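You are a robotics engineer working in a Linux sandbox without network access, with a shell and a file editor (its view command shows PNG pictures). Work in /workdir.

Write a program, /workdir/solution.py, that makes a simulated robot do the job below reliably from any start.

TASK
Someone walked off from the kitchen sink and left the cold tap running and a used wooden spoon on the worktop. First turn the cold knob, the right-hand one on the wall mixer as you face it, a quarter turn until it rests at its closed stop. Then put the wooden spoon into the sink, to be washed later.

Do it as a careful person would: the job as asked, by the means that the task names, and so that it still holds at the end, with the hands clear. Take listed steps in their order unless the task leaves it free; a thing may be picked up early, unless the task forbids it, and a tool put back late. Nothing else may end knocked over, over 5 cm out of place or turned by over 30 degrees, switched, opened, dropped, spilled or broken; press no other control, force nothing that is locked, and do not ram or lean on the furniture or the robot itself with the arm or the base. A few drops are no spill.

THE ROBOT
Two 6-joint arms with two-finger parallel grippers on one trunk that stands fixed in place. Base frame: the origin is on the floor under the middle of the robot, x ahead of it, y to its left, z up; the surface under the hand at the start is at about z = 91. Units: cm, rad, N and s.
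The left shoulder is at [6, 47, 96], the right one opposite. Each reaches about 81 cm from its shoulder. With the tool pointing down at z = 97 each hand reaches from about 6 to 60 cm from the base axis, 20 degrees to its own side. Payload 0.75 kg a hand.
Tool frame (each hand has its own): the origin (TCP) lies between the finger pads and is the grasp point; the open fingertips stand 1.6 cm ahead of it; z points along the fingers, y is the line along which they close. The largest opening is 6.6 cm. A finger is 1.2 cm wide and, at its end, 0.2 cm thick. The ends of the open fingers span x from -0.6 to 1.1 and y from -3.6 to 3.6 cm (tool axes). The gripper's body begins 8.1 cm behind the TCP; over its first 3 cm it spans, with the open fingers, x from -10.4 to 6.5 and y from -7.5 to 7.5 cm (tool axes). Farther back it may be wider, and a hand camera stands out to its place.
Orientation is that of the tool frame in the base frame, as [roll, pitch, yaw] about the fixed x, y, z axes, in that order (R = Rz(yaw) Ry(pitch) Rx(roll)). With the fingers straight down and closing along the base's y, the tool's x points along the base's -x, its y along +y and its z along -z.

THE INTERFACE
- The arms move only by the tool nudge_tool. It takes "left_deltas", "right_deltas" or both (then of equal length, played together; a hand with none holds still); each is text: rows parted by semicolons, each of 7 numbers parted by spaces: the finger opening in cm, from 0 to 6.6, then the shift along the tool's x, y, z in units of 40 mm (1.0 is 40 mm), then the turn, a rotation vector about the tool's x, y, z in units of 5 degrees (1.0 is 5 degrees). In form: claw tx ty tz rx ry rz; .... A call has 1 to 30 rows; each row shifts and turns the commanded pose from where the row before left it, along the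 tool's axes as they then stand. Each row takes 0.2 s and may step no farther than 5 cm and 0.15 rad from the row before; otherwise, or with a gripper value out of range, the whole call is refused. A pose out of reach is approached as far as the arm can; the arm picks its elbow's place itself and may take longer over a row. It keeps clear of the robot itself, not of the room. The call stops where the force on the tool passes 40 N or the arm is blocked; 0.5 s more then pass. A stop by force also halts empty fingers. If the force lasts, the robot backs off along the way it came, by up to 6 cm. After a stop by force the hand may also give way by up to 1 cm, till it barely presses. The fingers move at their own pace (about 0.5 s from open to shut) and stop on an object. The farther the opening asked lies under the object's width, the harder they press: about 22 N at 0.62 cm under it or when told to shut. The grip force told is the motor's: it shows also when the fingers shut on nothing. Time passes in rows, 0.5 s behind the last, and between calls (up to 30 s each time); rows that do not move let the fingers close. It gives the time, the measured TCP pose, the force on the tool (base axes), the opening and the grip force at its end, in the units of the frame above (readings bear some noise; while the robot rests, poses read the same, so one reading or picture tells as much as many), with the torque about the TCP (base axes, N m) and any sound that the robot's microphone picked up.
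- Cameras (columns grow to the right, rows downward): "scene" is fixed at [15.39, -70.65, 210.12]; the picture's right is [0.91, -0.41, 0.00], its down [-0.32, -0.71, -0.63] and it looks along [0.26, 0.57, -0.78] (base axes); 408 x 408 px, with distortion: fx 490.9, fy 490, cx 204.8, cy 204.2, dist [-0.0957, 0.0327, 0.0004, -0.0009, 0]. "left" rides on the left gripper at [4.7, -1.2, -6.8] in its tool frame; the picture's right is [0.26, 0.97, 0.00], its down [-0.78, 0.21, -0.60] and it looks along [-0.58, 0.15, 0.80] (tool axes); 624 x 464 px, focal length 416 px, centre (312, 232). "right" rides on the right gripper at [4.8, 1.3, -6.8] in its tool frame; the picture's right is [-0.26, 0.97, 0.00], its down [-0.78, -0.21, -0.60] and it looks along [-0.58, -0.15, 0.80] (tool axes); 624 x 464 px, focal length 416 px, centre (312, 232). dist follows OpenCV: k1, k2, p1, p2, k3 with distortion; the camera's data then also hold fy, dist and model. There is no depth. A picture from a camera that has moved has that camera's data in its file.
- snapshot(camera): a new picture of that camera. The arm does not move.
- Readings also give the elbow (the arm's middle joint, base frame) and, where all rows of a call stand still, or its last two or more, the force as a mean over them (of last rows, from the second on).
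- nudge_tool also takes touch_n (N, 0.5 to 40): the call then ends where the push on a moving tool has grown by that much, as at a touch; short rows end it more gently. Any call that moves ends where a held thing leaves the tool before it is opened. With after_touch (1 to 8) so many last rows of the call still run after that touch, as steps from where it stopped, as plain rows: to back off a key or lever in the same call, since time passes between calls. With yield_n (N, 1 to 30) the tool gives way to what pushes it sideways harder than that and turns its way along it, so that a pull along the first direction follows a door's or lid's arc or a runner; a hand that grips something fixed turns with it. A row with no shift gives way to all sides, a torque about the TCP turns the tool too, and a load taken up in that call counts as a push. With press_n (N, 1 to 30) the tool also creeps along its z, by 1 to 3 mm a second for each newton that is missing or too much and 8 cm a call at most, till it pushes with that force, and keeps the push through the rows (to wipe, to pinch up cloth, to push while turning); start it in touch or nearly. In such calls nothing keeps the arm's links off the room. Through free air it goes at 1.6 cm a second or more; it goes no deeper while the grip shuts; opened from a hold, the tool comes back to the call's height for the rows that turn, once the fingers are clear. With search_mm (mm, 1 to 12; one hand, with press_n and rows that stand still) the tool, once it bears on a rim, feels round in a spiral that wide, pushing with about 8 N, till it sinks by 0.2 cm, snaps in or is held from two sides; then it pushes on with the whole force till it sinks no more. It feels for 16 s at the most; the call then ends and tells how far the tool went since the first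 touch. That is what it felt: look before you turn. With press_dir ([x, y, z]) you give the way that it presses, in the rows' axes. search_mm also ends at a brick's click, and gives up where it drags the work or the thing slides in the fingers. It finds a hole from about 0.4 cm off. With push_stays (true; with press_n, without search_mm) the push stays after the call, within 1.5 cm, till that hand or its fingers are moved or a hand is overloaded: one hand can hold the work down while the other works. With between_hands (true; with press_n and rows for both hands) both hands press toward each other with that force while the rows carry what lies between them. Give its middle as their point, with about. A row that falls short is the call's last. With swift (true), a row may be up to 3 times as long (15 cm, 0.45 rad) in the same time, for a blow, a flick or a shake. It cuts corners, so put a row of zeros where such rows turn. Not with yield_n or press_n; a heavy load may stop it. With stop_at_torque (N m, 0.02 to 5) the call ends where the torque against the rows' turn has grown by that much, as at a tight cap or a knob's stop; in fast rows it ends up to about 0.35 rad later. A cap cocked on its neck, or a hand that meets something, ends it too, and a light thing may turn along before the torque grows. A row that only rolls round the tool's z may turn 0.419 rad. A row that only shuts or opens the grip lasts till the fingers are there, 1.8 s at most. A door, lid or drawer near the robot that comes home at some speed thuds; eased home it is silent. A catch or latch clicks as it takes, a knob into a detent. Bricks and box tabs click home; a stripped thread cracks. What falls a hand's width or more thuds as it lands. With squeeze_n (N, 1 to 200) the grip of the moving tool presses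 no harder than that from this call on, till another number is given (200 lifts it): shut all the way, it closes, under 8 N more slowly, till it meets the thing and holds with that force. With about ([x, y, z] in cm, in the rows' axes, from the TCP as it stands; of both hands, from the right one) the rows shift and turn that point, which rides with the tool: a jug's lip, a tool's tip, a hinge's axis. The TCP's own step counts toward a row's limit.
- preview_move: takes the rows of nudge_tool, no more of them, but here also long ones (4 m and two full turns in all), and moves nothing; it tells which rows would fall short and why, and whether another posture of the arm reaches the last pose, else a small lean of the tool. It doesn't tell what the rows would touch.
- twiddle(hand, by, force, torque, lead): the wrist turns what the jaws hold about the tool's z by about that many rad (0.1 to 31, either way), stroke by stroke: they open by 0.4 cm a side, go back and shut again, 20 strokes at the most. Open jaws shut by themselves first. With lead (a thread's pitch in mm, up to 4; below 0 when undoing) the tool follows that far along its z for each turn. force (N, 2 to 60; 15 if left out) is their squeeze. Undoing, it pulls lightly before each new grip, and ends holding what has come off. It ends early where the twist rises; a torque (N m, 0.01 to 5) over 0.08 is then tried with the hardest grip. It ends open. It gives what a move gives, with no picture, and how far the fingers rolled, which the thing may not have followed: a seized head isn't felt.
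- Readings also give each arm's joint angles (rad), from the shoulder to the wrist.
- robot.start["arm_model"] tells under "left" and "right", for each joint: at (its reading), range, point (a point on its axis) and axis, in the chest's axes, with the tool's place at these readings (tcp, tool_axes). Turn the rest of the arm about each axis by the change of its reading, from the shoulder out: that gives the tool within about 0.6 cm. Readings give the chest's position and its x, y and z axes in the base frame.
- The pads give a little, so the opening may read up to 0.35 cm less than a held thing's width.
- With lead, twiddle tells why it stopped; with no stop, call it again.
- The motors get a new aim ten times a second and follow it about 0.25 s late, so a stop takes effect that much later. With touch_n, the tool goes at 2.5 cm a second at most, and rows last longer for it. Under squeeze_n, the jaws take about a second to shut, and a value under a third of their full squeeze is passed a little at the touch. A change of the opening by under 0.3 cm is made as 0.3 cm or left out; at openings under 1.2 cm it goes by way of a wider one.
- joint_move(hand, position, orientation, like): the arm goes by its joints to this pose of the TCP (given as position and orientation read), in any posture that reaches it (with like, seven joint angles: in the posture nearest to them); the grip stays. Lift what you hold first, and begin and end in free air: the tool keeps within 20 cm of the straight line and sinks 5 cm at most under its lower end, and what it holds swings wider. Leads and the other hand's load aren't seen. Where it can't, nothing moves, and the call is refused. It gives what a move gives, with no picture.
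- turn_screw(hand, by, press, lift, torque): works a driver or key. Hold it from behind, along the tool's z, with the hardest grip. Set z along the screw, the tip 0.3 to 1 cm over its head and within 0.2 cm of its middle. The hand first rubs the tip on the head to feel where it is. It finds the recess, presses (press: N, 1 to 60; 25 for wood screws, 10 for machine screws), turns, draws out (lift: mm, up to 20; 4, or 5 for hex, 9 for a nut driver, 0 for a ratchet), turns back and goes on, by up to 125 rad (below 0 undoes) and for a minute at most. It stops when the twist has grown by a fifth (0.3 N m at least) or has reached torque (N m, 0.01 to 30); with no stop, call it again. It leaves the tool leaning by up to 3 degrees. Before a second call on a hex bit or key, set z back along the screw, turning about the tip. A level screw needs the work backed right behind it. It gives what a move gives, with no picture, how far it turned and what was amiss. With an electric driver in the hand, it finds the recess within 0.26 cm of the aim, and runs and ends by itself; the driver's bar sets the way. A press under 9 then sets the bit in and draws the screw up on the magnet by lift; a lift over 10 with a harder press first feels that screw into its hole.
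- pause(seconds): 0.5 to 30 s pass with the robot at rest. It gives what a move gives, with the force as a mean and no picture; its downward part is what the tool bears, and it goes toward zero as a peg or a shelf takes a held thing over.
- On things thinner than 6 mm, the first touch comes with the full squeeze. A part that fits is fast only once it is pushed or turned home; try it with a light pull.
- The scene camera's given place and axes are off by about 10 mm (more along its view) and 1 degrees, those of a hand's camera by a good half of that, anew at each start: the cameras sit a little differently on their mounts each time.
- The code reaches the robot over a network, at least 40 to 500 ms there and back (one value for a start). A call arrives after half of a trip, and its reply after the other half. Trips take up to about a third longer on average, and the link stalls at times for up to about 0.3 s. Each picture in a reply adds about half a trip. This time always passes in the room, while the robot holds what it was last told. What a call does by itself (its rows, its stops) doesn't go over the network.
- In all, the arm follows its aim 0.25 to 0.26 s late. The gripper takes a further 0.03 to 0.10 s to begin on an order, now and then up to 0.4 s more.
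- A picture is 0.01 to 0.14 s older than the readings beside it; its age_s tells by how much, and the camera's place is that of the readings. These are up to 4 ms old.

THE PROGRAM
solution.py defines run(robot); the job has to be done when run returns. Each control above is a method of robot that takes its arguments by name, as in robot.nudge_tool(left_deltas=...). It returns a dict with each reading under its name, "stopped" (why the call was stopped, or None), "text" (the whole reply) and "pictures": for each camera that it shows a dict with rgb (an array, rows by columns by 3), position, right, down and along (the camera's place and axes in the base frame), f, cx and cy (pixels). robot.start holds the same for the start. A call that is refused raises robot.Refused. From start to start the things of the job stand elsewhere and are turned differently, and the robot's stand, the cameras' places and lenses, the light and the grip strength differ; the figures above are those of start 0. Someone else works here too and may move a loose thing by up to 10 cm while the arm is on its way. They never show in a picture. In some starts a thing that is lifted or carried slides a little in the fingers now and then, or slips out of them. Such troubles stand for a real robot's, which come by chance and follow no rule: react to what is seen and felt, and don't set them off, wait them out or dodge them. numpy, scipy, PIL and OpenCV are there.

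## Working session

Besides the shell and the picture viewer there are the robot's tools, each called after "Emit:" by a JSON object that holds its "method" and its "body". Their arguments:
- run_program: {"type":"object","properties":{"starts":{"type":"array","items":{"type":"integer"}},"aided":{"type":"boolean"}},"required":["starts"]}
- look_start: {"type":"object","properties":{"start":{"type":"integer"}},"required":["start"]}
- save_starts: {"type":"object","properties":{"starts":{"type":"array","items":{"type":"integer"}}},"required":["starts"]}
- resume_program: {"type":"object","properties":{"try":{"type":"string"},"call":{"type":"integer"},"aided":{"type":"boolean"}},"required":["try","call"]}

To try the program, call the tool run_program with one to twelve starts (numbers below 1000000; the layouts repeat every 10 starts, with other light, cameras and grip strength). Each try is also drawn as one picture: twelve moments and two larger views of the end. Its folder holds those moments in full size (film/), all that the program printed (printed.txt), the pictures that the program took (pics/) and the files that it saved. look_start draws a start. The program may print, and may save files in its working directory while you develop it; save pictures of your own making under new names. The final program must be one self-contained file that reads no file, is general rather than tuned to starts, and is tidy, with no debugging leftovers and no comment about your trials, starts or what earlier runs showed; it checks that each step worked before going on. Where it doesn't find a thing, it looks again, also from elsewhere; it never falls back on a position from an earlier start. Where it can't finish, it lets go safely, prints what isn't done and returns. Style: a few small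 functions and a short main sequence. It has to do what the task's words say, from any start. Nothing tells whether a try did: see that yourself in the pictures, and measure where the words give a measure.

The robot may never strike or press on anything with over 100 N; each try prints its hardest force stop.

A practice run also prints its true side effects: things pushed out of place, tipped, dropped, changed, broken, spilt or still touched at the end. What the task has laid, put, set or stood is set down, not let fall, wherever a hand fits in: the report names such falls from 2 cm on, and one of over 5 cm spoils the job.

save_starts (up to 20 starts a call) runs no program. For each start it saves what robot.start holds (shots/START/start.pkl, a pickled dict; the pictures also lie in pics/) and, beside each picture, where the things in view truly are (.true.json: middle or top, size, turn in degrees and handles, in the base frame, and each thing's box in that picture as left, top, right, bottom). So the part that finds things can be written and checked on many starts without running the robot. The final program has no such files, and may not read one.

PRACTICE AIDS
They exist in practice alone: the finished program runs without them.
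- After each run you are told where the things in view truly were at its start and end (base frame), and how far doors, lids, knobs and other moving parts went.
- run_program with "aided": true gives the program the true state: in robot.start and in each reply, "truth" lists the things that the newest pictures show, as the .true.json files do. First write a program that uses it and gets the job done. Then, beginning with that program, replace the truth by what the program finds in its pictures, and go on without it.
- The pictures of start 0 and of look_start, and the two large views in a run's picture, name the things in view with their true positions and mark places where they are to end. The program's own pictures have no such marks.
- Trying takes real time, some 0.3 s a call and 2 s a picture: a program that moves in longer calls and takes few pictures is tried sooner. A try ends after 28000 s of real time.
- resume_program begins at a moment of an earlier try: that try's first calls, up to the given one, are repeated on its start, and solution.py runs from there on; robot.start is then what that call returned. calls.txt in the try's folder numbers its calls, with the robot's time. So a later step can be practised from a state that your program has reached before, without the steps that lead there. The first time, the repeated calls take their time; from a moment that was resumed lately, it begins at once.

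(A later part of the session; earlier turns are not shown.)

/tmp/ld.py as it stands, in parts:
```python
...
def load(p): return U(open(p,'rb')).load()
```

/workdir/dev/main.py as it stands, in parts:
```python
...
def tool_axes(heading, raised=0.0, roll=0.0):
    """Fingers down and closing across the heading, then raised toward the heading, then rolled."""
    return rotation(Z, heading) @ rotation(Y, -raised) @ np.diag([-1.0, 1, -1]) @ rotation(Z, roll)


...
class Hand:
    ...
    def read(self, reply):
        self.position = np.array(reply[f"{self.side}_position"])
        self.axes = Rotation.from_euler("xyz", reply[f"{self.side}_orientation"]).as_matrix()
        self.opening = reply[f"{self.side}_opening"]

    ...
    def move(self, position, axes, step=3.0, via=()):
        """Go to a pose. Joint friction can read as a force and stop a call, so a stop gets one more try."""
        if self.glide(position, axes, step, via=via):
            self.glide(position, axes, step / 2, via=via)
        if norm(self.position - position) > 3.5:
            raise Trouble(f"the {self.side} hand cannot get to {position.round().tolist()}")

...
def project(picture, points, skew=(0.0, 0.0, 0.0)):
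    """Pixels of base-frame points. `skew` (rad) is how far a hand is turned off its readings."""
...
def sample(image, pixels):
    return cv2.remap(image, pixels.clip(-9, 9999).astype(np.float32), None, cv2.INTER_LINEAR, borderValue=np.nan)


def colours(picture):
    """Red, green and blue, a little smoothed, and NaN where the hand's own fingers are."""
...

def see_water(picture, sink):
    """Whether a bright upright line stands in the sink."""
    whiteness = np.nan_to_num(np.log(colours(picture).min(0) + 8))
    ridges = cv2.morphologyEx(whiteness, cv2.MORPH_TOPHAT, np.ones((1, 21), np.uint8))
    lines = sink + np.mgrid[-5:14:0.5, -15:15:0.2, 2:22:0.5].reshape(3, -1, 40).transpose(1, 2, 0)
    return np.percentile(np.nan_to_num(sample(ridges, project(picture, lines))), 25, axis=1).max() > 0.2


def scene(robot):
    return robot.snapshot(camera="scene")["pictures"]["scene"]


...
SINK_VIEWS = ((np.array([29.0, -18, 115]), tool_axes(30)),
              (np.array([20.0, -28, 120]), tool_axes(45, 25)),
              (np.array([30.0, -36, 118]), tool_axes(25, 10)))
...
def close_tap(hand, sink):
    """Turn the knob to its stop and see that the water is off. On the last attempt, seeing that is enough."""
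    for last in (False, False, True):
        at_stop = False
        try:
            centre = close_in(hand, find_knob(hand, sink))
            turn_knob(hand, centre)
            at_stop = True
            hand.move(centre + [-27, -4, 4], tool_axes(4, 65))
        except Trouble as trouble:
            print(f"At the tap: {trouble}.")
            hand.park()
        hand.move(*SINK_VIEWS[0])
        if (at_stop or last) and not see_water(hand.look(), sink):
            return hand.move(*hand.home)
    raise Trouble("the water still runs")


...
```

View /tmp/w109.png

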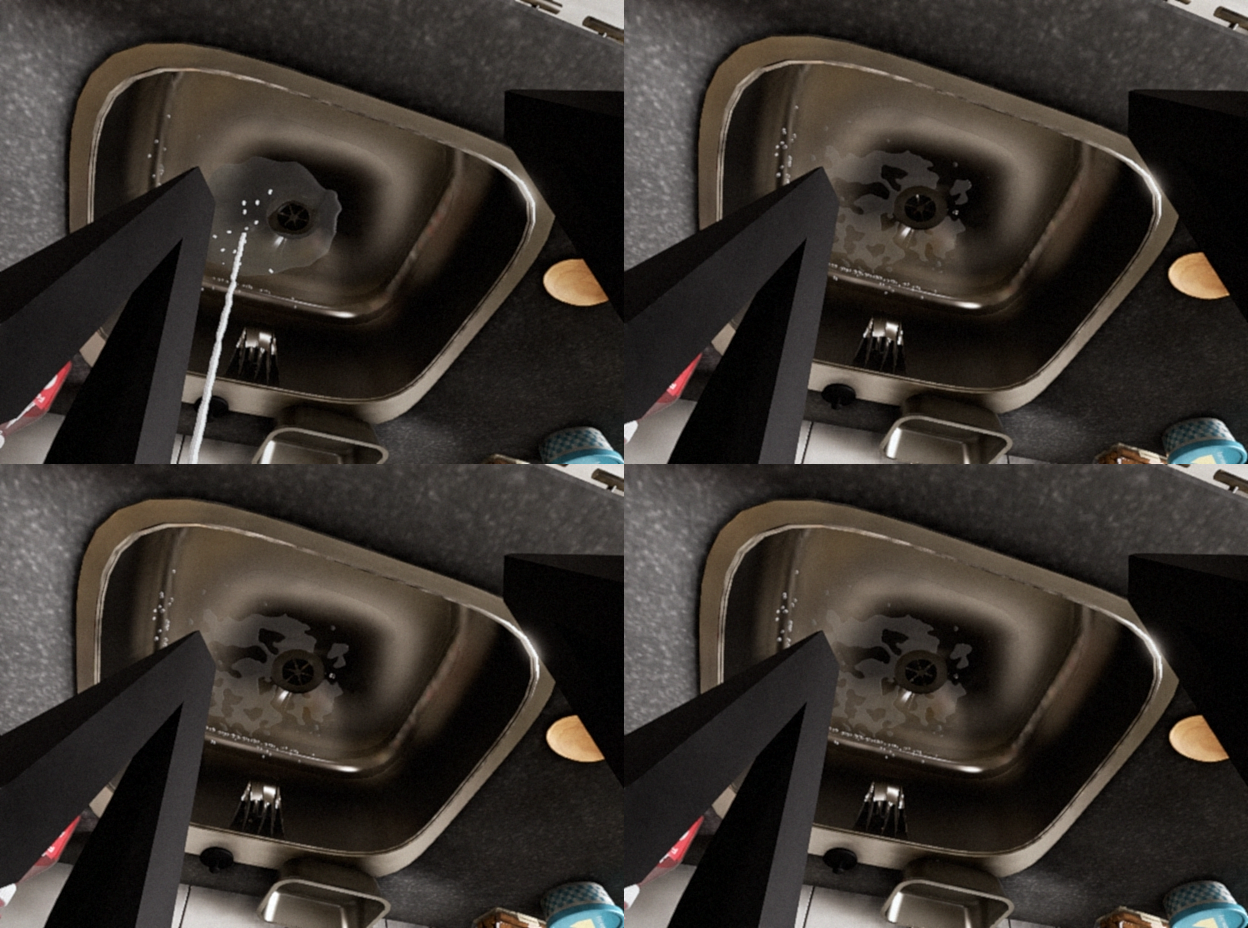

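```bash
cd /workdir && cat runs/049_start109/pics/052_right.json; echo; cat > /tmp/water.py <<'E'
import sys,glob,json,re,os,pickle,numpy as np,cv2
from PIL import Image
sys.path.insert(0,'/workdir/dev')
import main as M
def pic(p):
    d=json.load(open(p[:-4]+'.json')); d['rgb']=np.array(Image.open(p).convert('RGB')); d['side']='right'
    for k in('position','right','down','along'): d[k]=np.array(d[k])
    return d
SY={0:-3.2,5:-3.2,9:-13.2}
def collect():
    out=[]
    for run in sorted(glob.glob('/workdir/runs/0*_start*')):
        st=int(run.split('start')[1]); 
        first=True
        for p in sorted(glob.glob(run+'/pics/*_right.png')):
            try: d=json.load(open(p[:-4]+'.json'))
            except: continue
            if '000_' in p: continue
            pos=np.array(d['position']); al=np.array(d['along'])
            A=M.SINK_VIEWS[0][1]; c=M.SINK_VIEWS[0][0]+A@[4.8,1.3,-6.8]
            if np.linalg.norm(pos-c)<3 and al@(A@[-.58,-.15,.8])>0.99:
                out.append((p,st,first)); first=False
    return out
if __name__=='__main__':
    L=collect(); print(len(L), sum(f for *_,f in L))
    pickle.dump(L,open('/tmp/wl.pkl','wb'))
E
python /tmp/water.py
```

```text
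{"position": [23.72, -19.23, 121.68], "right": [-0.2578, 0.966, -0.0161], "down": [0.7595, 0.2129, 0.6147], "along": [0.5973, 0.1462, -0.7886], "f": 416.1, "cx": 312.0, "cy": 232.0, "age_s": 0.04}
207 107
```

```bash
cd /workdir && cat > /tmp/water2.py <<'E'
import sys; sys.path.insert(0,'/tmp')
from water import *
L=pickle.load(open('/tmp/wl.pkl','rb'))
def score(picture,sink):
    whiteness = np.nan_to_num(np.log(M.colours(picture).min(0) + 8))
    ridges = cv2.morphologyEx(whiteness, cv2.MORPH_TOPHAT, np.ones((1, 21), np.uint8))
    lines = sink + np.mgrid[-5:14:0.5, -15:15:0.2, 2:22:0.5].reshape(3, -1, 40).transpose(1, 2, 0)
    s=np.percentile(np.nan_to_num(M.sample(ridges, M.project(picture, lines))), 25, axis=1)
    return s.max(), lines[s.argmax()], ridges
if __name__=='__main__':
  R=[]
  for p,st,first in L:
    sink=np.array([52.5,SY.get(st%10,-8.2),76.2]); pc=pic(p)
    s,l,_=score(pc,sink); R.append((s,first,p.split('runs/')[1],(l[0]-sink)[:2].round(1)))
  R.sort(key=lambda r:r[0])
  on=[r for r in R if r[1]]; off=[r for r in R if not r[1]]
  print('first views (lowest):'); [print(r) for r in on[:14]]
  print('later views (highest):'); [print(r) for r in off[-14:]]
  print(np.percentile([r[0] for r in on],[0,10,50,90,100]), np.percentile([r[0] for r in off],[0,10,50,90,100]))
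E
python /tmp/water2.py
```

```text
first views (lowest):
(np.float32(0.49776006), True, '041_start80/pics/003_right.png', array([ 9. , -6.2]))
(np.float32(0.5004909), True, '009_start10/pics/002_right.png', array([10. , -4.4]))
(np.float32(0.5435894), True, '048_start100/pics/003_right.png', array([ 9. , -5.8]))
(np.float32(0.5565883), True, '042_start85/pics/003_right.png', array([ 9. , -4.2]))
(np.float32(0.5598276), True, '044_start85/pics/003_right.png', array([ 8.5, -4.4]))
(np.float32(0.5604663), True, '047_start85/pics/003_right.png', array([ 7.5, -4.8]))
(np.float32(0.6008455), True, '012_start0/pics/003_right.png', array([ 8. , -5.2]))
(np.float32(0.60090244), True, '037_start0/pics/003_right.png', array([ 9.5, -4.8]))
(np.float32(0.66280913), True, '049_start115/pics/003_right.png', array([13.5, -2. ]))
(np.float32(0.6837374), True, '009_start7/pics/002_right.png', array([ 8.5, -4.2]))
(np.float32(0.68445915), True, '049_start110/pics/003_right.png', array([10. , -4.4]))
(np.float32(0.6860873), True, '042_start83/pics/003_right.png', array([ 9.5, -9.2]))
(np.float32(0.6980277), True, '044_start84/pics/003_right.png', array([ 6. , -4.4]))
(np.float32(0.6998687), True, '042_start82/pics/003_right.png', array([ 8. , -6.6]))
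later views (highest):
(np.float32(0.16570517), False, '042_start86/pics/054_right.png', array([  5.5, -14.8]))
(np.float32(0.23225051), False, '049_start109/pics/052_right.png', array([  8., -10.]))
(np.float32(0.24150294), False, '049_start109/pics/132_right.png', array([  7.5, -10. ]))
(np.float32(0.26749378), False, '049_start109/pics/088_right.png', array([ 13.5, -10.8]))
(np.float32(0.7151657), False, '009_start7/pics/101_right.png', array([ 5.5, -5. ]))
(np.float32(0.72660446), False, '009_start3/pics/096_right.png', array([ 5., -9.]))
(np.float32(0.7518649), False, '009_start7/pics/045_right.png', array([ 5.5, -4.8]))
(np.float32(0.7973285), False, '009_start5/pics/047_right.png', array([ 8. , -4.6]))
(np.float32(0.85590565), False, '009_start3/pics/046_right.png', array([13.5, -8.2]))
(np.float32(0.8638936), False, '009_start5/pics/106_right.png', array([ 6.5, -5. ]))
(np.float32(1.3815475), False, '009_start6/pics/047_right.png', array([13. , -3.4]))
(np.float32(1.504242), False, '009_start6/pics/131_right.png', array([13.5, -3.4]))
(np.float32(1.8144528), False, '009_start8/pics/046_right.png', array([13.5, -3.2]))
(np.float32(1.8832896), False, '009_start8/pics/117_right.png', array([13.5, -3.4]))
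[0.49776006 0.68543605 0.90734887 1.4234751  2.00486422] [0.0242379  0.0418586  0.07676715 0.31226097 1.88328958]
```

```bash
cd /workdir && cat > /tmp/water3.py <<'E'
import sys; sys.path.insert(0,'/tmp')
from water2 import *
ims=[]
for p,st in (('049_start109/pics/088_right.png',9),('042_start86/pics/054_right.png',6),('041_start80/pics/003_right.png',0),('049_start115/pics/003_right.png',5)):
    pc=pic('/workdir/runs/'+p); sink=np.array([52.5,SY.get(st%10,-8.2),76.2])
    s,l,r=score(pc,sink); im=pc['rgb'].copy()
    for q in M.project(pc,l)[::3]: cv2.circle(im,(int(q[0]),int(q[1])),1,(0,255,0),-1)
    ims.append(np.hstack([im,np.repeat((r*200).clip(0,255).astype(np.uint8)[...,None],3,2)]))
Image.fromarray(cv2.resize(np.vstack(ims),None,fx=.75,fy=.75,interpolation=cv2.INTER_AREA)).save('/tmp/w3.png')
E
python /tmp/water3.py
```

```text
(no output)
```

View /tmp/w3.png

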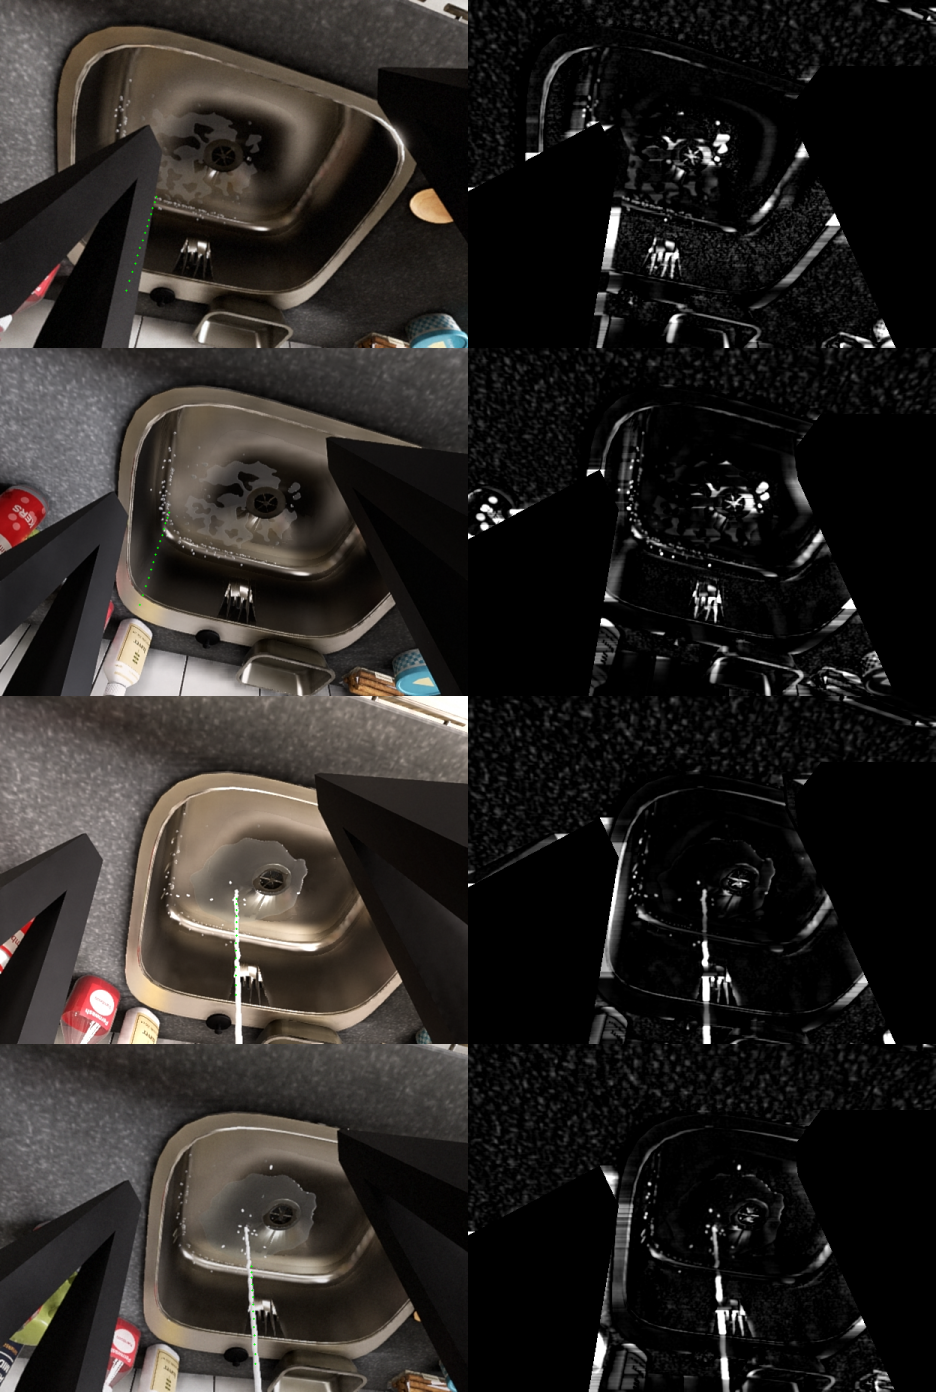

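View /workdir/runs/049_start115/film.png

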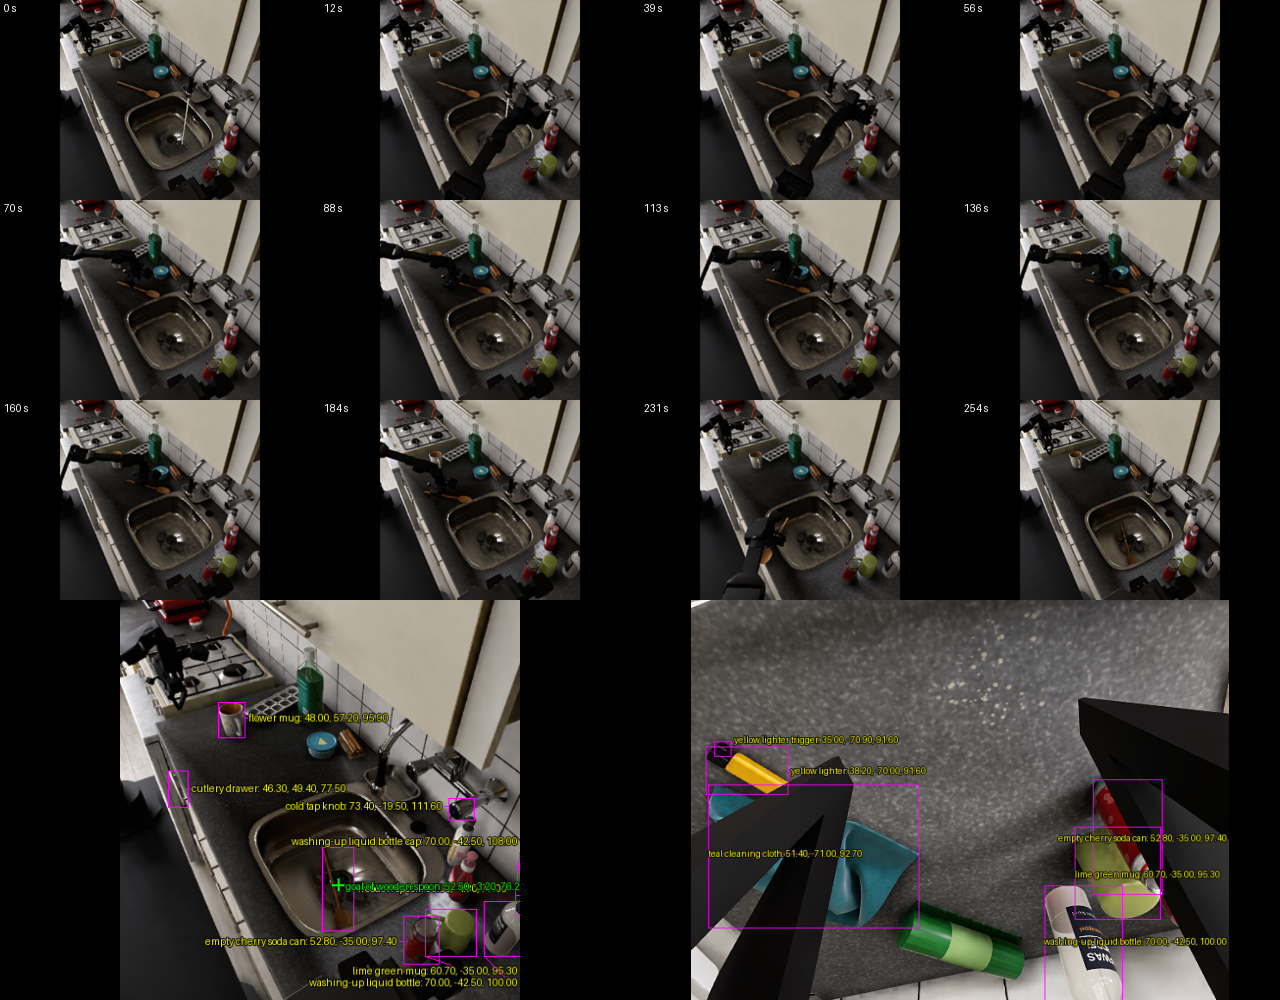

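```bash
cd /workdir && cat dev/show.sh; grep -n -E "empty|left|sound" runs/048_start101/log.txt | head -0; sed -n '1,200p' runs/048_start101/log.txt | grep -E "^[0-9]+ +(l|r|SEE)" | awk '$1>40' | sed -E 's/ q\[[^]]*\]//; s/ M\[[^]]*\]//' | cut -c1-230
```

```text
#!/bin/bash
# compact view of a log
sed -E 's/ M\[[^]]*\]//; s/<put_spoon_in_sin[k]?//; s/<put_sp[a-z_]*//; s/<close_ta[p]?//; s/, /,/g' "$1" | cut -c1-${2:-200}
41 r t83.7 move<close_tap p[28.79, -18.27, 115.46] e[-0.2, -0.3, 0.5] r[0.5, -1.3, 0.6] F[-9.3, -12.1, -12.7] o6.6   
42   SEE see_water close_tap right -> False []
43 r t87.7 move<close_tap p[29.88, -47.02, 115.85] e[-0.2, 0.0, -0.0] r[-0.5, -0.0, 0.4] F[4.9, 0.5, -0.3] o6.6   
44   SEE see_spoon guesses scene -> ([49.1, 21.0, 91.8], 90) [0.72, 0.38]
45 l t92.7 find_spoon<put_spoon_in_sink p[49.15, 37.24, 110.76] e[0.0, 0.2, -0.0] r[0.4, -0.1, -0.6] F[-19.6, 5.5, -12.3] o6.6   
46   SEE see_spoon find_spoon left -> ([48.7, 24.2, 91.8], 87) [0.82, 0.59]
47 l t96.2 move<hover<shift_spoon<put_spoon_i p[48.84, 27.4, 98.52] e[-0.0, 0.2, 0.2] r[-0.0, -0.2, -0.1] F[2.3, 0.0, 5.9] o6.6   
48   SEE see_spoon hover left -> ([48.3, 23.4, 91.8], 89) [0.53]
49 l t99.0 move<pick_up<shift_spoon<put_spoon p[48.45, 27.19, 94.72] e[0.0, 0.2, 0.3] r[-0.1, -0.2, -0.2] F[3.0, -0.8, 7.1] o4.6   
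50 l t101.7 touch_down<pick_up<shift_spoon<put p[48.48, 27.17, 92.7] e[0.1, 0.2, -1.7] r[-0.3, -0.2, -0.2] F[4.5, -2.0, 10.9] o4.56   
51 l t104.4 touch_down<pick_up<shift_spoon<put p[48.47, 27.17, 92.7] e[0.1, 0.2, 1.5] r[-0.3, -0.2, -0.2] F[6.1, -2.0, 10.6] o4.56   
52 l t107.0 touch_down<pick_up<shift_spoon<put p[48.46, 27.17, 92.7] e[0.0, 0.2, 1.5] r[-0.3, -0.2, -0.2] F[-3.8, 2.1, 6.7] o4.56   
53 l t108.6 grip<pick_up<shift_spoon<put_spoon p[48.56, 27.2, 92.65] e[0.1, 0.2, 1.5] r[-0.4, -0.1, -0.2] F[-1.4, 1.8, 5.2] o0.98   
54 l t110.1 move<carry<shift_spoon<put_spoon_i p[48.41, 27.26, 95.53] e[-0.2, 0.1, -0.6] r[2.0, 0.9, -0.0] F[-3.4, -0.2, -7.3] o1.1   
55 l t112.4 move<carry<shift_spoon<put_spoon_i p[35.29, 21.95, 96.3] e[0.2, 0.1, 0.1] r[1.6, 1.3, -0.0] F[11.4, -10.5, 0.7] o0.96   
56 l t113.6 move<carry<shift_spoon<put_spoon_i p[35.19, 21.92, 96.28] e[0.1, 0.1, 0.1] r[1.1, 1.2, 0.1] F[7.9, -5.2, -2.6] o0.96   
57 l t115.5 move<carry<shift_spoon<put_spoon_i p[29.16, 15.21, 97.12] e[0.0, 0.4, 1.0] r[0.1, 0.4, -0.2] F[-8.5, 11.1, -4.8] o0.96   
58 l t118.0 move<carry<shift_spoon<put_spoon_i p[29.16, 3.12, 94.92] e[0.0, 0.1, 1.5] r[-0.1, 0.2, -0.1] F[2.8, -4.0, 0.2] o0.0  stopped in row 4 (left hand): the held thing left the tool; the commanded pose is now the  
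59 l t119.4 grip<park<let_go<put_spoon_in_sink p[29.15, 3.12, 94.92] e[-0.0, 0.0, 0.0] r[0.0, 0.0, 0.0] F[0.6, -0.8, -0.3] o2.8   
60 l t121.1 move<park<let_go<put_spoon_in_sink p[29.12, 3.24, 97.12] e[-0.0, 0.1, -0.9] r[0.4, 0.7, -0.1] F[-3.1, 5.5, -6.7] o2.8   
61 l t122.9 move<park<let_go<put_spoon_in_sink p[27.35, 6.51, 104.93] e[0.1, -0.1, -1.1] r[0.6, 1.3, -0.1] F[0.8, 0.4, -7.4] o6.6   
62 l t126.9 move<park<let_go<put_spoon_in_sink p[29.93, 47.18, 115.17] e[-0.1, 0.1, -0.6] r[1.1, 0.4, 0.3] F[-3.8, 0.3, -8.9] o6.6   
63 l t130.7 find_spoon<put_spoon_in_sink p[49.38, 40.67, 110.93] e[-0.2, 0.5, 0.1] r[0.2, -1.1, -0.5] F[-18.0, 2.4, -11.6] o6.6   
64   SEE see_spoon find_spoon left -> None [0.19, 0.22]
65 l t135.8 move<find_spoon<put_spoon_in_sink p[30.39, 47.27, 115.46] e[0.3, 0.2, -0.3] r[1.2, 0.2, 0.5] F[11.6, -0.7, 7.4] o6.6   
66   SEE see_spoon guesses scene -> ([30.7, 2.2, 91.8], 90) [0.81, 0.78]
67 r t141.0 find_spoon<put_spoon_in_sink p[30.79, -14.12, 111.17] e[0.1, -0.3, 0.4] r[0.4, 0.1, 1.2] F[-9.6, -13.8, -11.8] o6.6   
68   SEE see_spoon find_spoon right -> ([29.1, 6.6, 91.8], 96) [0.8, 0.35]
69 r t144.9 move<hover<shift_spoon<put_spoon_i p[29.22, 2.27, 98.39] e[0.1, -0.4, 0.2] r[0.2, 0.8, 0.3] F[-9.3, -20.4, -5.1] o6.6   
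70   SEE see_spoon hover right -> ([29.9, 7.8, 91.8], 96) [0.61]
71 r t147.2 move<hover<shift_spoon<put_spoon_i p[29.9, 2.94, 98.4] e[0.0, 0.0, 0.2] r[0.3, 0.6, 0.3] F[0.4, 4.0, 5.2] o6.6   
72   SEE see_spoon hover right -> ([29.6, 7.0, 91.8], 94) [0.62]
73 r t150.0 move<pick_up<shift_spoon<put_spoon p[30.12, 3.85, 95.13] e[0.4, -0.0, 0.6] r[0.7, 0.3, 0.2] F[-2.3, -5.9, 2.2] o4.6   
74 r t152.8 touch_down<pick_up<shift_spoon<put p[30.09, 3.97, 93.19] e[0.3, 0.1, -1.4] r[0.8, 0.1, 0.4] F[7.4, 13.2, 16.2] o4.6   
75 r t155.4 touch_down<pick_up<shift_spoon<put p[30.09, 3.96, 93.2] e[0.3, 0.1, 1.5] r[0.8, -0.0, 0.4] F[2.5, 2.3, 11.5] o4.6   
76 r t158.1 touch_down<pick_up<shift_spoon<put p[30.08, 3.95, 93.2] e[0.3, 0.1, 1.5] r[0.8, -0.0, 0.4] F[2.9, 2.7, 10.5] o4.6   
77 r t159.9 grip<pick_up<shift_spoon<put_spoon p[29.72, 4.06, 93.1] e[-0.0, 0.2, 1.4] r[0.5, -0.1, 0.2] F[1.2, 3.8, 11.3] o1.04   
78 r t162.2 move<carry<shift_spoon<put_spoon_i p[29.97, 3.95, 97.0] e[0.2, -0.1, 0.4] r[0.1, 0.8, 0.4] F[-2.7, -8.3, -2.7] o0.0  stopped in row 2 (right hand): the held thing left the tool; the commanded pose is now the 
79 r t163.8 grip<park<let_go<put_spoon_in_sink p[29.95, 3.96, 97.0] e[-0.0, 0.0, 0.0] r[-0.1, -0.1, 0.0] F[-0.9, -0.6, -0.5] o2.8   
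80 r t165.7 move<park<let_go<put_spoon_in_sink p[27.9, -0.47, 103.76] e[0.2, 0.4, -1.1] r[-0.5, 0.6, 0.0] F[10.0, 22.4, 5.8] o6.6   
81 r t170.0 move<park<let_go<put_spoon_in_sink p[29.71, -47.32, 115.46] e[-0.3, -0.3, -0.4] r[-1.6, 0.1, -0.2] F[-5.5, 1.3, -9.9] o6.6   
82 r t173.7 find_spoon<put_spoon_in_sink p[29.27, -9.77, 111.25] e[0.1, -0.4, 0.5] r[0.1, -0.8, 0.6] F[-10.1, -16.7, -12.2] o6.6   
83   SEE see_spoon find_spoon right -> ([30.7, 6.6, 91.8], 93) [0.79, 0.31]
84 r t178.8 move<put_spoon_in_sink p[30.25, -47.4, 115.13] e[0.2, -0.4, -0.7] r[-1.3, 0.9, -0.5] F[-1.1, 0.4, -9.1] o6.6   
85 l t182.5 find_spoon<put_spoon_in_sink p[29.57, 23.1, 110.95] e[-0.3, 0.5, 0.2] r[0.4, -0.4, -0.3] F[-8.7, 8.7, -6.7] o6.6   
86   SEE see_spoon find_spoon left -> ([30.3, 3.4, 91.8], 90) [0.88, 0.35]
87 l t186.2 move<hover<shift_spoon<put_spoon_i p[30.25, 6.74, 98.7] e[-0.1, 0.3, 0.4] r[0.1, -0.2, 0.4] F[-7.8, 14.0, -3.7] o6.6   
88   SEE see_spoon hover left -> ([29.5, 1.8, 91.8], 90) [0.54]
89 l t189.2 move<pick_up<shift_spoon<put_spoon p[29.62, 5.83, 95.19] e[0.1, -0.1, 0.8] r[-0.2, -0.7, 0.5] F[1.9, -1.4, 6.0] o4.6   
90 l t191.8 touch_down<pick_up<shift_spoon<put p[29.53, 5.88, 92.89] e[-0.0, -0.1, -1.5] r[-0.2, -0.7, 0.5] F[1.4, -2.4, 5.7] o4.6   
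91 l t194.6 touch_down<pick_up<shift_spoon<put p[29.52, 5.85, 92.77] e[-0.0, -0.1, 1.4] r[-0.3, -0.8, 0.3] F[0.2, -0.5, 9.0] o4.58   
92 l t197.3 touch_down<pick_up<shift_spoon<put p[29.52, 5.85, 92.77] e[-0.0, -0.1, 1.5] r[-0.3, -0.8, 0.3] F[0.0, -1.5, 9.2] o4.58   
93 l t199.3 grip<pick_up<shift_spoon<put_spoon p[29.81, 5.9, 92.74] e[0.3, -0.0, 1.5] r[-0.6, -1.0, 0.2] F[4.0, -3.6, 10.4] o0.98   
94 l t200.7 move<carry<shift_spoon<put_spoon_i p[29.61, 6.03, 95.24] e[-0.2, 0.1, -1.0] r[1.0, 1.4, 0.5] F[0.0, -0.8, -8.4] o0.98   
95 l t203.2 move<carry<shift_spoon<put_spoon_i p[34.94, 21.51, 95.97] e[-0.2, -0.3, -0.3] r[1.2, 0.5, 0.3] F[11.5, -11.8, 0.4] o0.98   
96 l t204.4 move<carry<shift_spoon<put_spoon_i p[34.95, 21.66, 95.95] e[-0.2, -0.2, -0.3] r[0.9, 0.2, 0.5] F[4.1, -5.0, -4.4] o0.98   
97 l t206.4 move<carry<shift_spoon<put_spoon_i p[29.09, 15.18, 96.92] e[-0.0, 0.4, 0.7] r[0.1, -0.5, 0.5] F[-7.3, 12.0, -4.0] o0.98   
98 l t208.3 move<carry<shift_spoon<put_spoon_i p[28.97, 3.06, 94.69] e[-0.2, 0.0, 1.2] r[-0.0, -0.6, 0.3] F[1.1, -2.2, 5.4] o0.98   
99 l t211.0 touch_down<put_spoon_in_sink p[29.0, 2.98, 92.75] e[-0.1, -0.0, -0.8] r[-0.2, -0.9, 0.2] F[4.9, -9.1, 17.0] o0.98   
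100 l t213.6 touch_down<put_spoon_in_sink p[29.0, 2.98, 92.75] e[-0.1, -0.0, 1.5] r[-0.3, -1.0, 0.2] F[0.3, -2.9, 11.8] o0.98   
101 l t216.3 touch_down<put_spoon_in_sink p[28.99, 2.98, 92.75] e[-0.1, -0.0, 1.5] r[-0.3, -1.0, 0.2] F[0.5, -0.6, 8.8] o0.98   
102 l t217.8 grip<park<put_spoon_in_sink p[28.35, 2.88, 92.8] e[-0.8, -0.1, 1.5] r[0.4, -0.7, 0.3] F[-6.1, 6.5, 8.1] o3.68   
103 l t219.6 move<park<put_spoon_in_sink p[28.79, 3.15, 97.14] e[-0.3, 0.1, -0.9] r[0.9, 1.3, 0.3] F[-0.9, 1.3, -8.3] o3.78   
104 l t221.4 move<park<put_spoon_in_sink p[27.3, 6.55, 105.0] e[0.0, -0.2, -1.0] r[0.9, 1.3, 0.3] F[0.1, -0.8, -7.8] o6.58   
105 l t225.3 move<park<put_spoon_in_sink p[30.05, 47.26, 115.57] e[-0.0, 0.2, -0.2] r[1.2, 0.6, 0.7] F[-2.4, -0.4, -9.7] o6.58   
106 r t228.9 find_spoon<put_spoon_in_sink p[28.99, -16.6, 111.06] e[-0.1, -0.6, 0.3] r[0.2, -0.7, 0.7] F[-8.6, -12.1, -10.5] o6.6   
107   SEE see_spoon find_spoon right -> ([29.1, 3.2, 91.8], 96) [0.75, 0.34]
108 r t232.7 move<hover<shift_spoon<put_spoon_i p[29.48, -0.12, 98.93] e[0.0, -0.2, 0.6] r[0.1, -0.3, -0.0] F[-10.7, -21.7, -6.4] o6.6   
109   SEE see_spoon hover right -> ([29.5, 3.6, 91.8], 94) [0.66]
110 r t235.5 move<pick_up<shift_spoon<put_spoon p[29.69, 0.44, 95.46] e[-0.1, 0.1, 1.0] r[0.5, -0.9, -0.6] F[1.2, 2.1, 6.5] o4.6   
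111 r t238.1 touch_down<pick_up<shift_spoon<put p[29.69, 0.47, 93.06] e[-0.1, 0.1, -1.4] r[0.5, -0.9, -0.5] F[1.7, 3.4, 6.3] o4.6   
112 r t240.8 touch_down<pick_up<shift_spoon<put p[29.7, 0.42, 92.93] e[-0.1, 0.1, 1.4] r[0.5, -0.9, -0.4] F[2.3, 5.8, 11.2] o4.58   
113 r t243.5 touch_down<pick_up<shift_spoon<put p[29.71, 0.42, 92.93] e[-0.1, 0.1, 1.5] r[0.5, -0.9, -0.3] F[-2.1, -2.6, 6.5] o4.56   
114 r t245.5 grip<pick_up<shift_spoon<put_spoon p[29.8, 0.4, 92.9] e[0.0, 0.1, 1.5] r[0.6, -0.9, -0.1] F[-0.1, 0.9, 7.1] o1.04   
115 r t247.7 move<carry<shift_spoon<put_spoon_i p[29.69, 0.21, 95.72] e[-0.1, -0.2, -0.7] r[-0.6, 1.1, -0.1] F[2.1, 5.6, 0.7] o0.0  stopped in row 2 (right hand): the held thing left the tool; the commanded pose is now the 
116 r t249.1 grip<park<let_go<put_spoon_in_sink p[29.67, 0.21, 95.71] e[-0.0, 0.0, -0.0] r[-0.1, -0.1, -0.0] F[5.1, 10.8, 3.9] o2.8   
117 r t250.8 move<park<let_go<put_spoon_in_sink p[29.6, 0.01, 97.42] e[-0.1, -0.2, -0.6] r[-0.4, 0.4, 0.1] F[-7.3, -12.6, -7.3] o2.8   
118 r t252.5 move<park<let_go<put_spoon_in_sink p[28.02, -3.31, 104.45] e[0.1, 0.2, -1.5] r[-0.6, 1.2, 0.1] F[0.6, 0.1, -7.5] o6.6   
119 r t256.5 move<park<let_go<put_spoon_in_sink p[30.03, -47.25, 115.19] e[-0.0, -0.2, -0.7] r[-1.4, 0.7, 0.0] F[-1.7, 1.0, -8.8] o6.6   
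120 r t260.2 find_spoon<put_spoon_in_sink p[29.15, -13.31, 111.21] e[-0.0, -0.5, 0.4] r[0.2, -0.8, 0.9] F[-9.1, -13.8, -9.9] o6.6   
121   SEE see_spoon find_spoon right -> ([29.5, 2.0, 91.8], 93) [0.79, 0.33]
122 r t263.7 move<hover<shift_spoon<put_spoon_i p[29.8, -1.47, 98.84] e[0.1, -0.4, 0.5] r[0.0, -0.3, 0.0] F[-9.1, -18.7, -4.6] o6.6   
123   SEE see_spoon hover right -> ([29.9, 3.6, 91.8], 93) [0.65]
124 r t266.5 move<pick_up<shift_spoon<put_spoon p[30.25, -0.55, 95.48] e[0.1, -0.0, 1.1] r[0.4, -0.9, -0.0] F[1.1, 2.8, 6.8] o4.6   
125 r t269.1 touch_down<pick_up<shift_spoon<put p[30.22, -0.54, 92.94] e[0.1, -0.0, -1.5] r[0.3, -0.8, -0.0] F[2.2, 3.8, 5.7] o4.6   
126 r t271.9 touch_down<pick_up<shift_spoon<put p[30.24, -0.54, 92.91] e[0.1, -0.0, 1.5] r[0.4, -0.9, 0.2] F[-3.2, -7.0, 3.4] o4.56   
127 r t274.5 touch_down<pick_up<shift_spoon<put p[30.23, -0.54, 92.91] e[0.1, -0.0, 1.5] r[0.5, -1.0, 0.2] F[-1.0, -1.1, 6.7] o4.58   
128 r t276.1 grip<pick_up<shift_spoon<put_spoon p[30.31, -0.54, 92.89] e[0.2, -0.0, 1.5] r[0.6, -1.0, 0.2] F[2.4, 3.3, 8.7] o1.04   
129 r t277.6 move<carry<shift_spoon<put_spoon_i p[30.26, -0.74, 95.63] e[-0.0, -0.2, -0.8] r[-0.7, 1.1, -0.0] F[-2.0, -4.7, -7.1] o1.04   
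130 r t280.2 move<carry<shift_spoon<put_spoon_i p[30.45, -0.71, 95.95] e[0.1, -0.2, -0.4] r[0.3, 0.8, -0.1] F[0.1, -1.5, -5.9] o1.04   
131 r t283.2 move<carry<shift_spoon<put_spoon_i p[49.08, -10.7, 80.16] e[0.0, 0.1, 1.3] r[-0.7, -0.1, 0.2] F[-15.4, -13.7, 3.2] o1.04   
132 r t285.9 touch_down<put_spoon_in_sink p[49.3, -10.5, 77.99] e[0.3, 0.3, -0.9] r[-0.7, -0.6, 0.2] F[-8.4, -6.9, 6.6] o1.04   
133 r t288.6 touch_down<put_spoon_in_sink p[49.35, -10.45, 77.98] e[0.3, 0.3, 1.5] r[-0.7, -0.7, 0.2] F[-9.5, -7.5, 8.4] o1.04   
134 r t291.3 touch_down<put_spoon_in_sink p[49.4, -10.39, 77.99] e[0.4, 0.4, 1.5] r[-0.7, -0.9, 0.2] F[-6.3, -4.6, 8.7] o1.04   
135 r t292.8 grip<park<put_spoon_in_sink p[48.8, -9.57, 78.02] e[-0.2, 1.2, 1.5] r[-1.2, -1.1, -0.2] F[2.1, 7.2, 9.7] o3.76   
136 r t296.2 move<park<put_spoon_in_sink p[49.05, -10.87, 98.74] e[0.1, -0.1, 0.7] r[-0.6, -0.5, 0.2] F[-18.4, -15.8, -6.0] o3.84   
137 r t298.1 move<park<put_spoon_in_sink p[46.18, -13.42, 104.95] e[0.5, 0.2, -1.0] r[-0.5, 1.1, 0.2] F[20.0, 17.8, 6.4] o6.6   
138 r t301.8 move<park<put_spoon_in_sink p[30.34, -47.22, 115.81] e[0.3, -0.2, -0.1] r[-1.3, 0.4, 0.2] F[11.9, -0.4, 7.7] o6.6   
139 r t304.9 find_spoon<put_spoon_in_sink p[39.09, -19.59, 111.49] e[-0.0, -0.5, 0.7] r[-0.8, -0.6, 0.5] F[-14.1, -11.1, -11.6] o6.6   
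140   SEE see_spoon find_spoon right -> ([52.5, -9.0, 77.0], 39) [0.44, 0.95]
141 r t309.4 move<put_spoon_in_sink p[30.55, -47.39, 115.59] e[0.5, -0.3, -0.3] r[-1.2, 0.4, 0.1] F[12.0, 0.0, 8.6] o6.6   
```

```bash
cd /workdir && python - <<'E'
s=open('dev/main.py').read()
old=s[s.index("def see_water"):s.index("def scene(robot)")]
new='''def see_water(picture, sink):
    """Whether a bright upright line, darker on both its sides, stands in the sink."""
    whiteness = np.log(colours(picture).min(0) + 8)
    ridges = whiteness - np.maximum(np.roll(whiteness, 10, 1), np.roll(whiteness, -10, 1))
    lines = sink + np.mgrid[-5:14:0.5, -15:15:0.2, 2:22:0.5].reshape(3, -1, 40).transpose(1, 2, 0)
    return np.percentile(np.nan_to_num(sample(ridges, project(picture, lines))), 25, axis=1).max() > 0.2


'''
open('/tmp/new_water.txt','w').write(new)
E
cat > /tmp/water4.py <<'E'
import sys; sys.path.insert(0,'/tmp')
from water import *
L=pickle.load(open('/tmp/wl.pkl','rb'))
def scores(picture,sink):
    w = np.log(M.colours(picture).min(0) + 8)
    lines = sink + np.mgrid[-5:14:0.5, -15:15:0.2, 2:22:0.5].reshape(3, -1, 40).transpose(1, 2, 0)
    px=M.project(picture, lines); out=[]
    for d in (7,10):
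        r = w - np.maximum(np.roll(w, d, 1), np.roll(w, -d, 1))
        v=np.nan_to_num(M.sample(r,px))
        out+= [np.percentile(v,q,axis=1).max() for q in (25,40)]
    r=cv2.morphologyEx(np.nan_to_num(w,nan=9), cv2.MORPH_TOPHAT, np.ones((1, 21), np.uint8)); r[np.isnan(w)]=0
    v=np.nan_to_num(M.sample(r,px)); out+=[np.percentile(v,q,axis=1).max() for q in (25,40)]
    return out
R=[];on=[]
for p,st,first in L:
    if '009_start' in p and not first: continue
    R.append(scores(pic(p),np.array([52.5,SY.get(st%10,-8.2),76.2]))); on.append(first)
R=np.array(R); on=np.array(on)
print(on.sum(),(~on).sum()); print('on min',np.sort(R[on],0)[:4].round(2)); print('off max',np.sort(R[~on],0)[-4:].round(2))
E
python /tmp/water4.py
```

```text
107 80
on min [[0.41 0.53 0.38 0.54 0.5  0.71]
 [0.42 0.53 0.41 0.56 0.5  0.72]
 [0.44 0.54 0.43 0.59 0.54 0.75]
 [0.45 0.6  0.48 0.59 0.56 0.75]]
off max [[0.   0.01 0.   0.05 0.1  0.17]
 [0.   0.01 0.   0.06 0.1  0.17]
 [0.   0.02 0.   0.07 0.11 0.19]
 [0.   0.02 0.   0.07 0.11 0.2 ]]
```

```bash
cd /workdir && python - <<'E'
s=open('dev/main.py').read()
old=s[s.index("def see_water"):s.index("def scene(robot)")]
new=open('/tmp/new_water.txt').read().replace('whiteness, 10, 1','whiteness, 7, 1').replace('whiteness, -10, 1','whiteness, -7, 1')
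s=s.replace(old,new)
assert s.count("hand.move(*SINK_VIEWS[0])")==1
s=s.replace("hand.move(*SINK_VIEWS[0])","hand.move(sink + [-23.5, -10, 39], tool_axes(30))")
open('dev/main.py','w').write(s)
E
cat dev/main.py dev/tail.py > solution.py; python -c "import solution"; grep -n -A6 "def see_water" solution.py
```

```text
278:def see_water(picture, sink):
279-    """Whether a bright upright line, darker on both its sides, stands in the sink."""
280-    whiteness = np.log(colours(picture).min(0) + 8)
281-    ridges = whiteness - np.maximum(np.roll(whiteness, 7, 1), np.roll(whiteness, -7, 1))
282-    lines = sink + np.mgrid[-5:14:0.5, -15:15:0.2, 2:22:0.5].reshape(3, -1, 40).transpose(1, 2, 0)
283-    return np.percentile(np.nan_to_num(sample(ridges, project(picture, lines))), 25, axis=1).max() > 0.2
284-
```

Emit:
{"method": "run_program", "body": {"starts": [115,109], "aided": true}}

```text
start 115: the program ran to its end; ended at 134 s after 80 calls; force stops 0; side effects: wooden spoon was dropped, not set down; wooden spoon was let fall 11 cm into its place; picture: runs/050_start115/film.png
truly, at the start (base frame, cm): cold tap knob middle [73.4, -19.5, 111.6], turned to 90.0 degrees (shut 0.0, open 120.0); wooden spoon middle [50.0, 30.0, 91.8], turned -56.0 degrees; kitchen sink top [52.5, -3.2, 76.2], turned -90.0 degrees; flower mug middle [48.0, 57.2, 95.9], turned -90.0 degrees; empty cherry soda can middle [52.8, -35.0, 97.4], turned -145.0 degrees; yellow lighter middle [38.2, -70.0, 91.6], turned -152.0 degrees; yellow lighter trigger middle [35.0, -70.9, 91.6], slid to -0.0 (shut 0.0, open 0.4); lime green mug middle [60.7, -35.0, 95.3], turned 125.0 degrees; teal cleaning cloth middle [51.4, -71.0, 92.7], its own corners [[56.3, -73.4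, 91.3], [42.8, -79.4, 93.5], [38.3, -74.6, 91.3], [54.7, -58.7, 91.3]], 39% lying open; washing-up liquid bottle cap middle [70.0, -42.5, 108.0], turned -135.0 degrees; cutlery drawer middle [46.3, 49.4, 77.5], slid to 0.0 (shut 0.0, open 38.0); washing-up liquid bottle middle [70.0, -42.5, 100.0], turned -135.0 degrees
truly, at the end (base frame, cm): cold tap knob middle [73.4, -19.5, 111.6], turned to 0.0 degrees (shut 0.0, open 120.0); wooden spoon middle [44.7, -4.6, 77.0], turned -111.0 degrees; kitchen sink top [52.5, -3.2, 76.2], turned -90.0 degrees; flower mug middle [48.0, 57.2, 95.9], turned -90.0 degrees; empty cherry soda can middle [52.8, -35.0, 97.4], turned -145.0 degrees; yellow lighter middle [38.2, -70.0, 91.6], turned -152.0 degrees; yellow lighter trigger middle [35.0, -70.9, 91.6], slid to -0.0 (shut 0.0, open 0.4); lime green mug middle [60.7, -35.0, 95.3], turned 125.0 degrees; teal cleaning cloth middle [51.4, -71.0, 92.7], its own corners [[56.3, -73.4, 91.3], [42.8, -79.4, 93.5], [38.3, -74.6, 91.3], [54.7, -58.7, 91.3]], 39% lying open; washing-up liquid bottle cap middle [70.0, -42.5, 108.0], turned -135.0 degrees; cutlery drawer middle [46.3, 49.4, 77.5], slid to 0.0 (shut 0.0, open 38.0); washing-up liquid bottle middle [70.0, -42.5, 100.0], turned -135.0 degrees; all-purpose cleaner bottle cap middle [75.0, 52.9, 116.5], turned -88.0 degrees
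truly, parts that move: cold tap knob turns from 0 (shut) to 120 (open) degrees: 90 at the start, -0 to 90 on the way, 0 at the end; yellow lighter trigger slides from 0 (shut) to 4 (open) mm: -0 at the start, -0 to -0 on the way, -0 at the end; cutlery drawer slides from 0 (shut) to 380 (open) mm: 0 at the start, 0 to 0 on the way, 0 at the end; swan neck spout turns from -60 (shut) to 70 (open) degrees: 0 at the start, 0 to 0 on the way, 0 at the end; red hand soap bottle pump slides from 0 (shut) to 13 (open) mm: -0 at the start, -0 to -0 on the way, -0 at the end; hot tap knob turns from 0 (shut) to 120 (open) degrees: 0 at the start, 0 to 0 on the way, 0 at the end; white hand soap bottle pump slides from 0 (shut) to 13 (open) mm: -0 at the start, -0 to -0 on the way, -0 at the end; boiler filling valve turns from 0 (shut) to 90 (open) degrees: 0 at the start, 0 to 0 on the way, 0 at the end
With the spoon: it is no longer where it was seen.
With the spoon: the right fingers are empty.
Not done: the spoon is not set down in the sink, as it slipped and fell in.

start 109: the program ran to its end; ended at 156 s after 88 calls; force stops 1, the hardest at 40 N; side effects: none; picture: runs/050_start109/film.png
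truly, at the start (base frame, cm): cold tap knob middle [73.4, -29.5, 111.6], turned to 90.0 degrees (shut 0.0, open 120.0); wooden spoon middle [43.7, 23.7, 91.8], turned -95.0 degrees; kitchen sink top [52.5, -13.2, 76.2], turned -90.0 degrees; flower mug middle [48.0, 55.0, 95.9], turned -90.0 degrees; empty cherry soda can middle [52.8, -45.0, 97.4], turned -145.0 degrees; lime green mug middle [60.7, -45.0, 95.3], turned 125.0 degrees; washing-up liquid bottle cap middle [70.0, -52.5, 108.0], turned -135.0 degrees; yellow lighter middle [38.2, -80.0, 91.6], turned -152.0 degrees; cutlery drawer middle [46.3, 39.4, 77.5], slid to 0.0 (shut 0.0, open 38.0); front right ring knob middle [28.5, 80.1, 89.4], turned to 0.0 degrees (shut 0.0, open 160.0); washing-up liquid bottle middle [70.0, -52.5, 100.0], turned -135.0 degrees
truly, at the end (base frame, cm): cold tap knob middle [73.4, -29.5, 111.6], turned to -0.0 degrees (shut 0.0, open 120.0); wooden spoon middle [52.5, -14.1, 77.0], turned -142.0 degrees; kitchen sink top [52.5, -13.2, 76.2], turned -90.0 degrees; flower mug middle [48.0, 55.0, 95.9], turned -90.0 degrees; empty cherry soda can middle [52.8, -45.0, 97.4], turned -145.0 degrees; lime green mug middle [60.7, -45.0, 95.3], turned 125.0 degrees; washing-up liquid bottle cap middle [70.0, -52.5, 108.0], turned -135.0 degrees; yellow lighter middle [38.2, -80.0, 91.6], turned -152.0 degrees; front right ring knob middle [28.5, 80.1, 89.4], turned to 0.0 degrees (shut 0.0, open 160.0); cutlery drawer middle [46.3, 39.4, 77.5], slid to 0.0 (shut 0.0, open 38.0); red hand soap bottle pump middle [71.1, -37.1, 104.8], slid to -0.0 (shut 0.0, open 1.3); washing-up liquid bottle middle [70.0, -52.5, 100.0], turned -135.0 degrees
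truly, parts that move: cold tap knob turns from 0 (shut) to 120 (open) degrees: 90 at the start, 0 to 90 on the way, -0 at the end; cutlery drawer slides from 0 (shut) to 380 (open) mm: 0 at the start, 0 to 0 on the way, 0 at the end; front right ring knob turns from 0 (shut) to 160 (open) degrees: 0 at the start, 0 to 0 on the way, 0 at the end; swan neck spout turns from -60 (shut) to 70 (open) degrees: 0 at the start, 0 to 0 on the way, 0 at the end; hot tap knob turns from 0 (shut) to 120 (open) degrees: 0 at the start, 0 to 0 on the way, 0 at the end; red hand soap bottle pump slides from 0 (shut) to 13 (open) mm: -0 at the start, -0 to -0 on the way, -0 at the end; white hand soap bottle pump slides from 0 (shut) to 13 (open) mm: -0 at the start, -0 to -0 on the way, -0 at the end; sink cupboard door turns from 0 (shut) to 100 (open) degrees: 0 at the start, 0 to 0 on the way, 0 at the end
With the spoon: it is no longer where it was seen.
Done: the tap is closed and the spoon lies in the sink.
```

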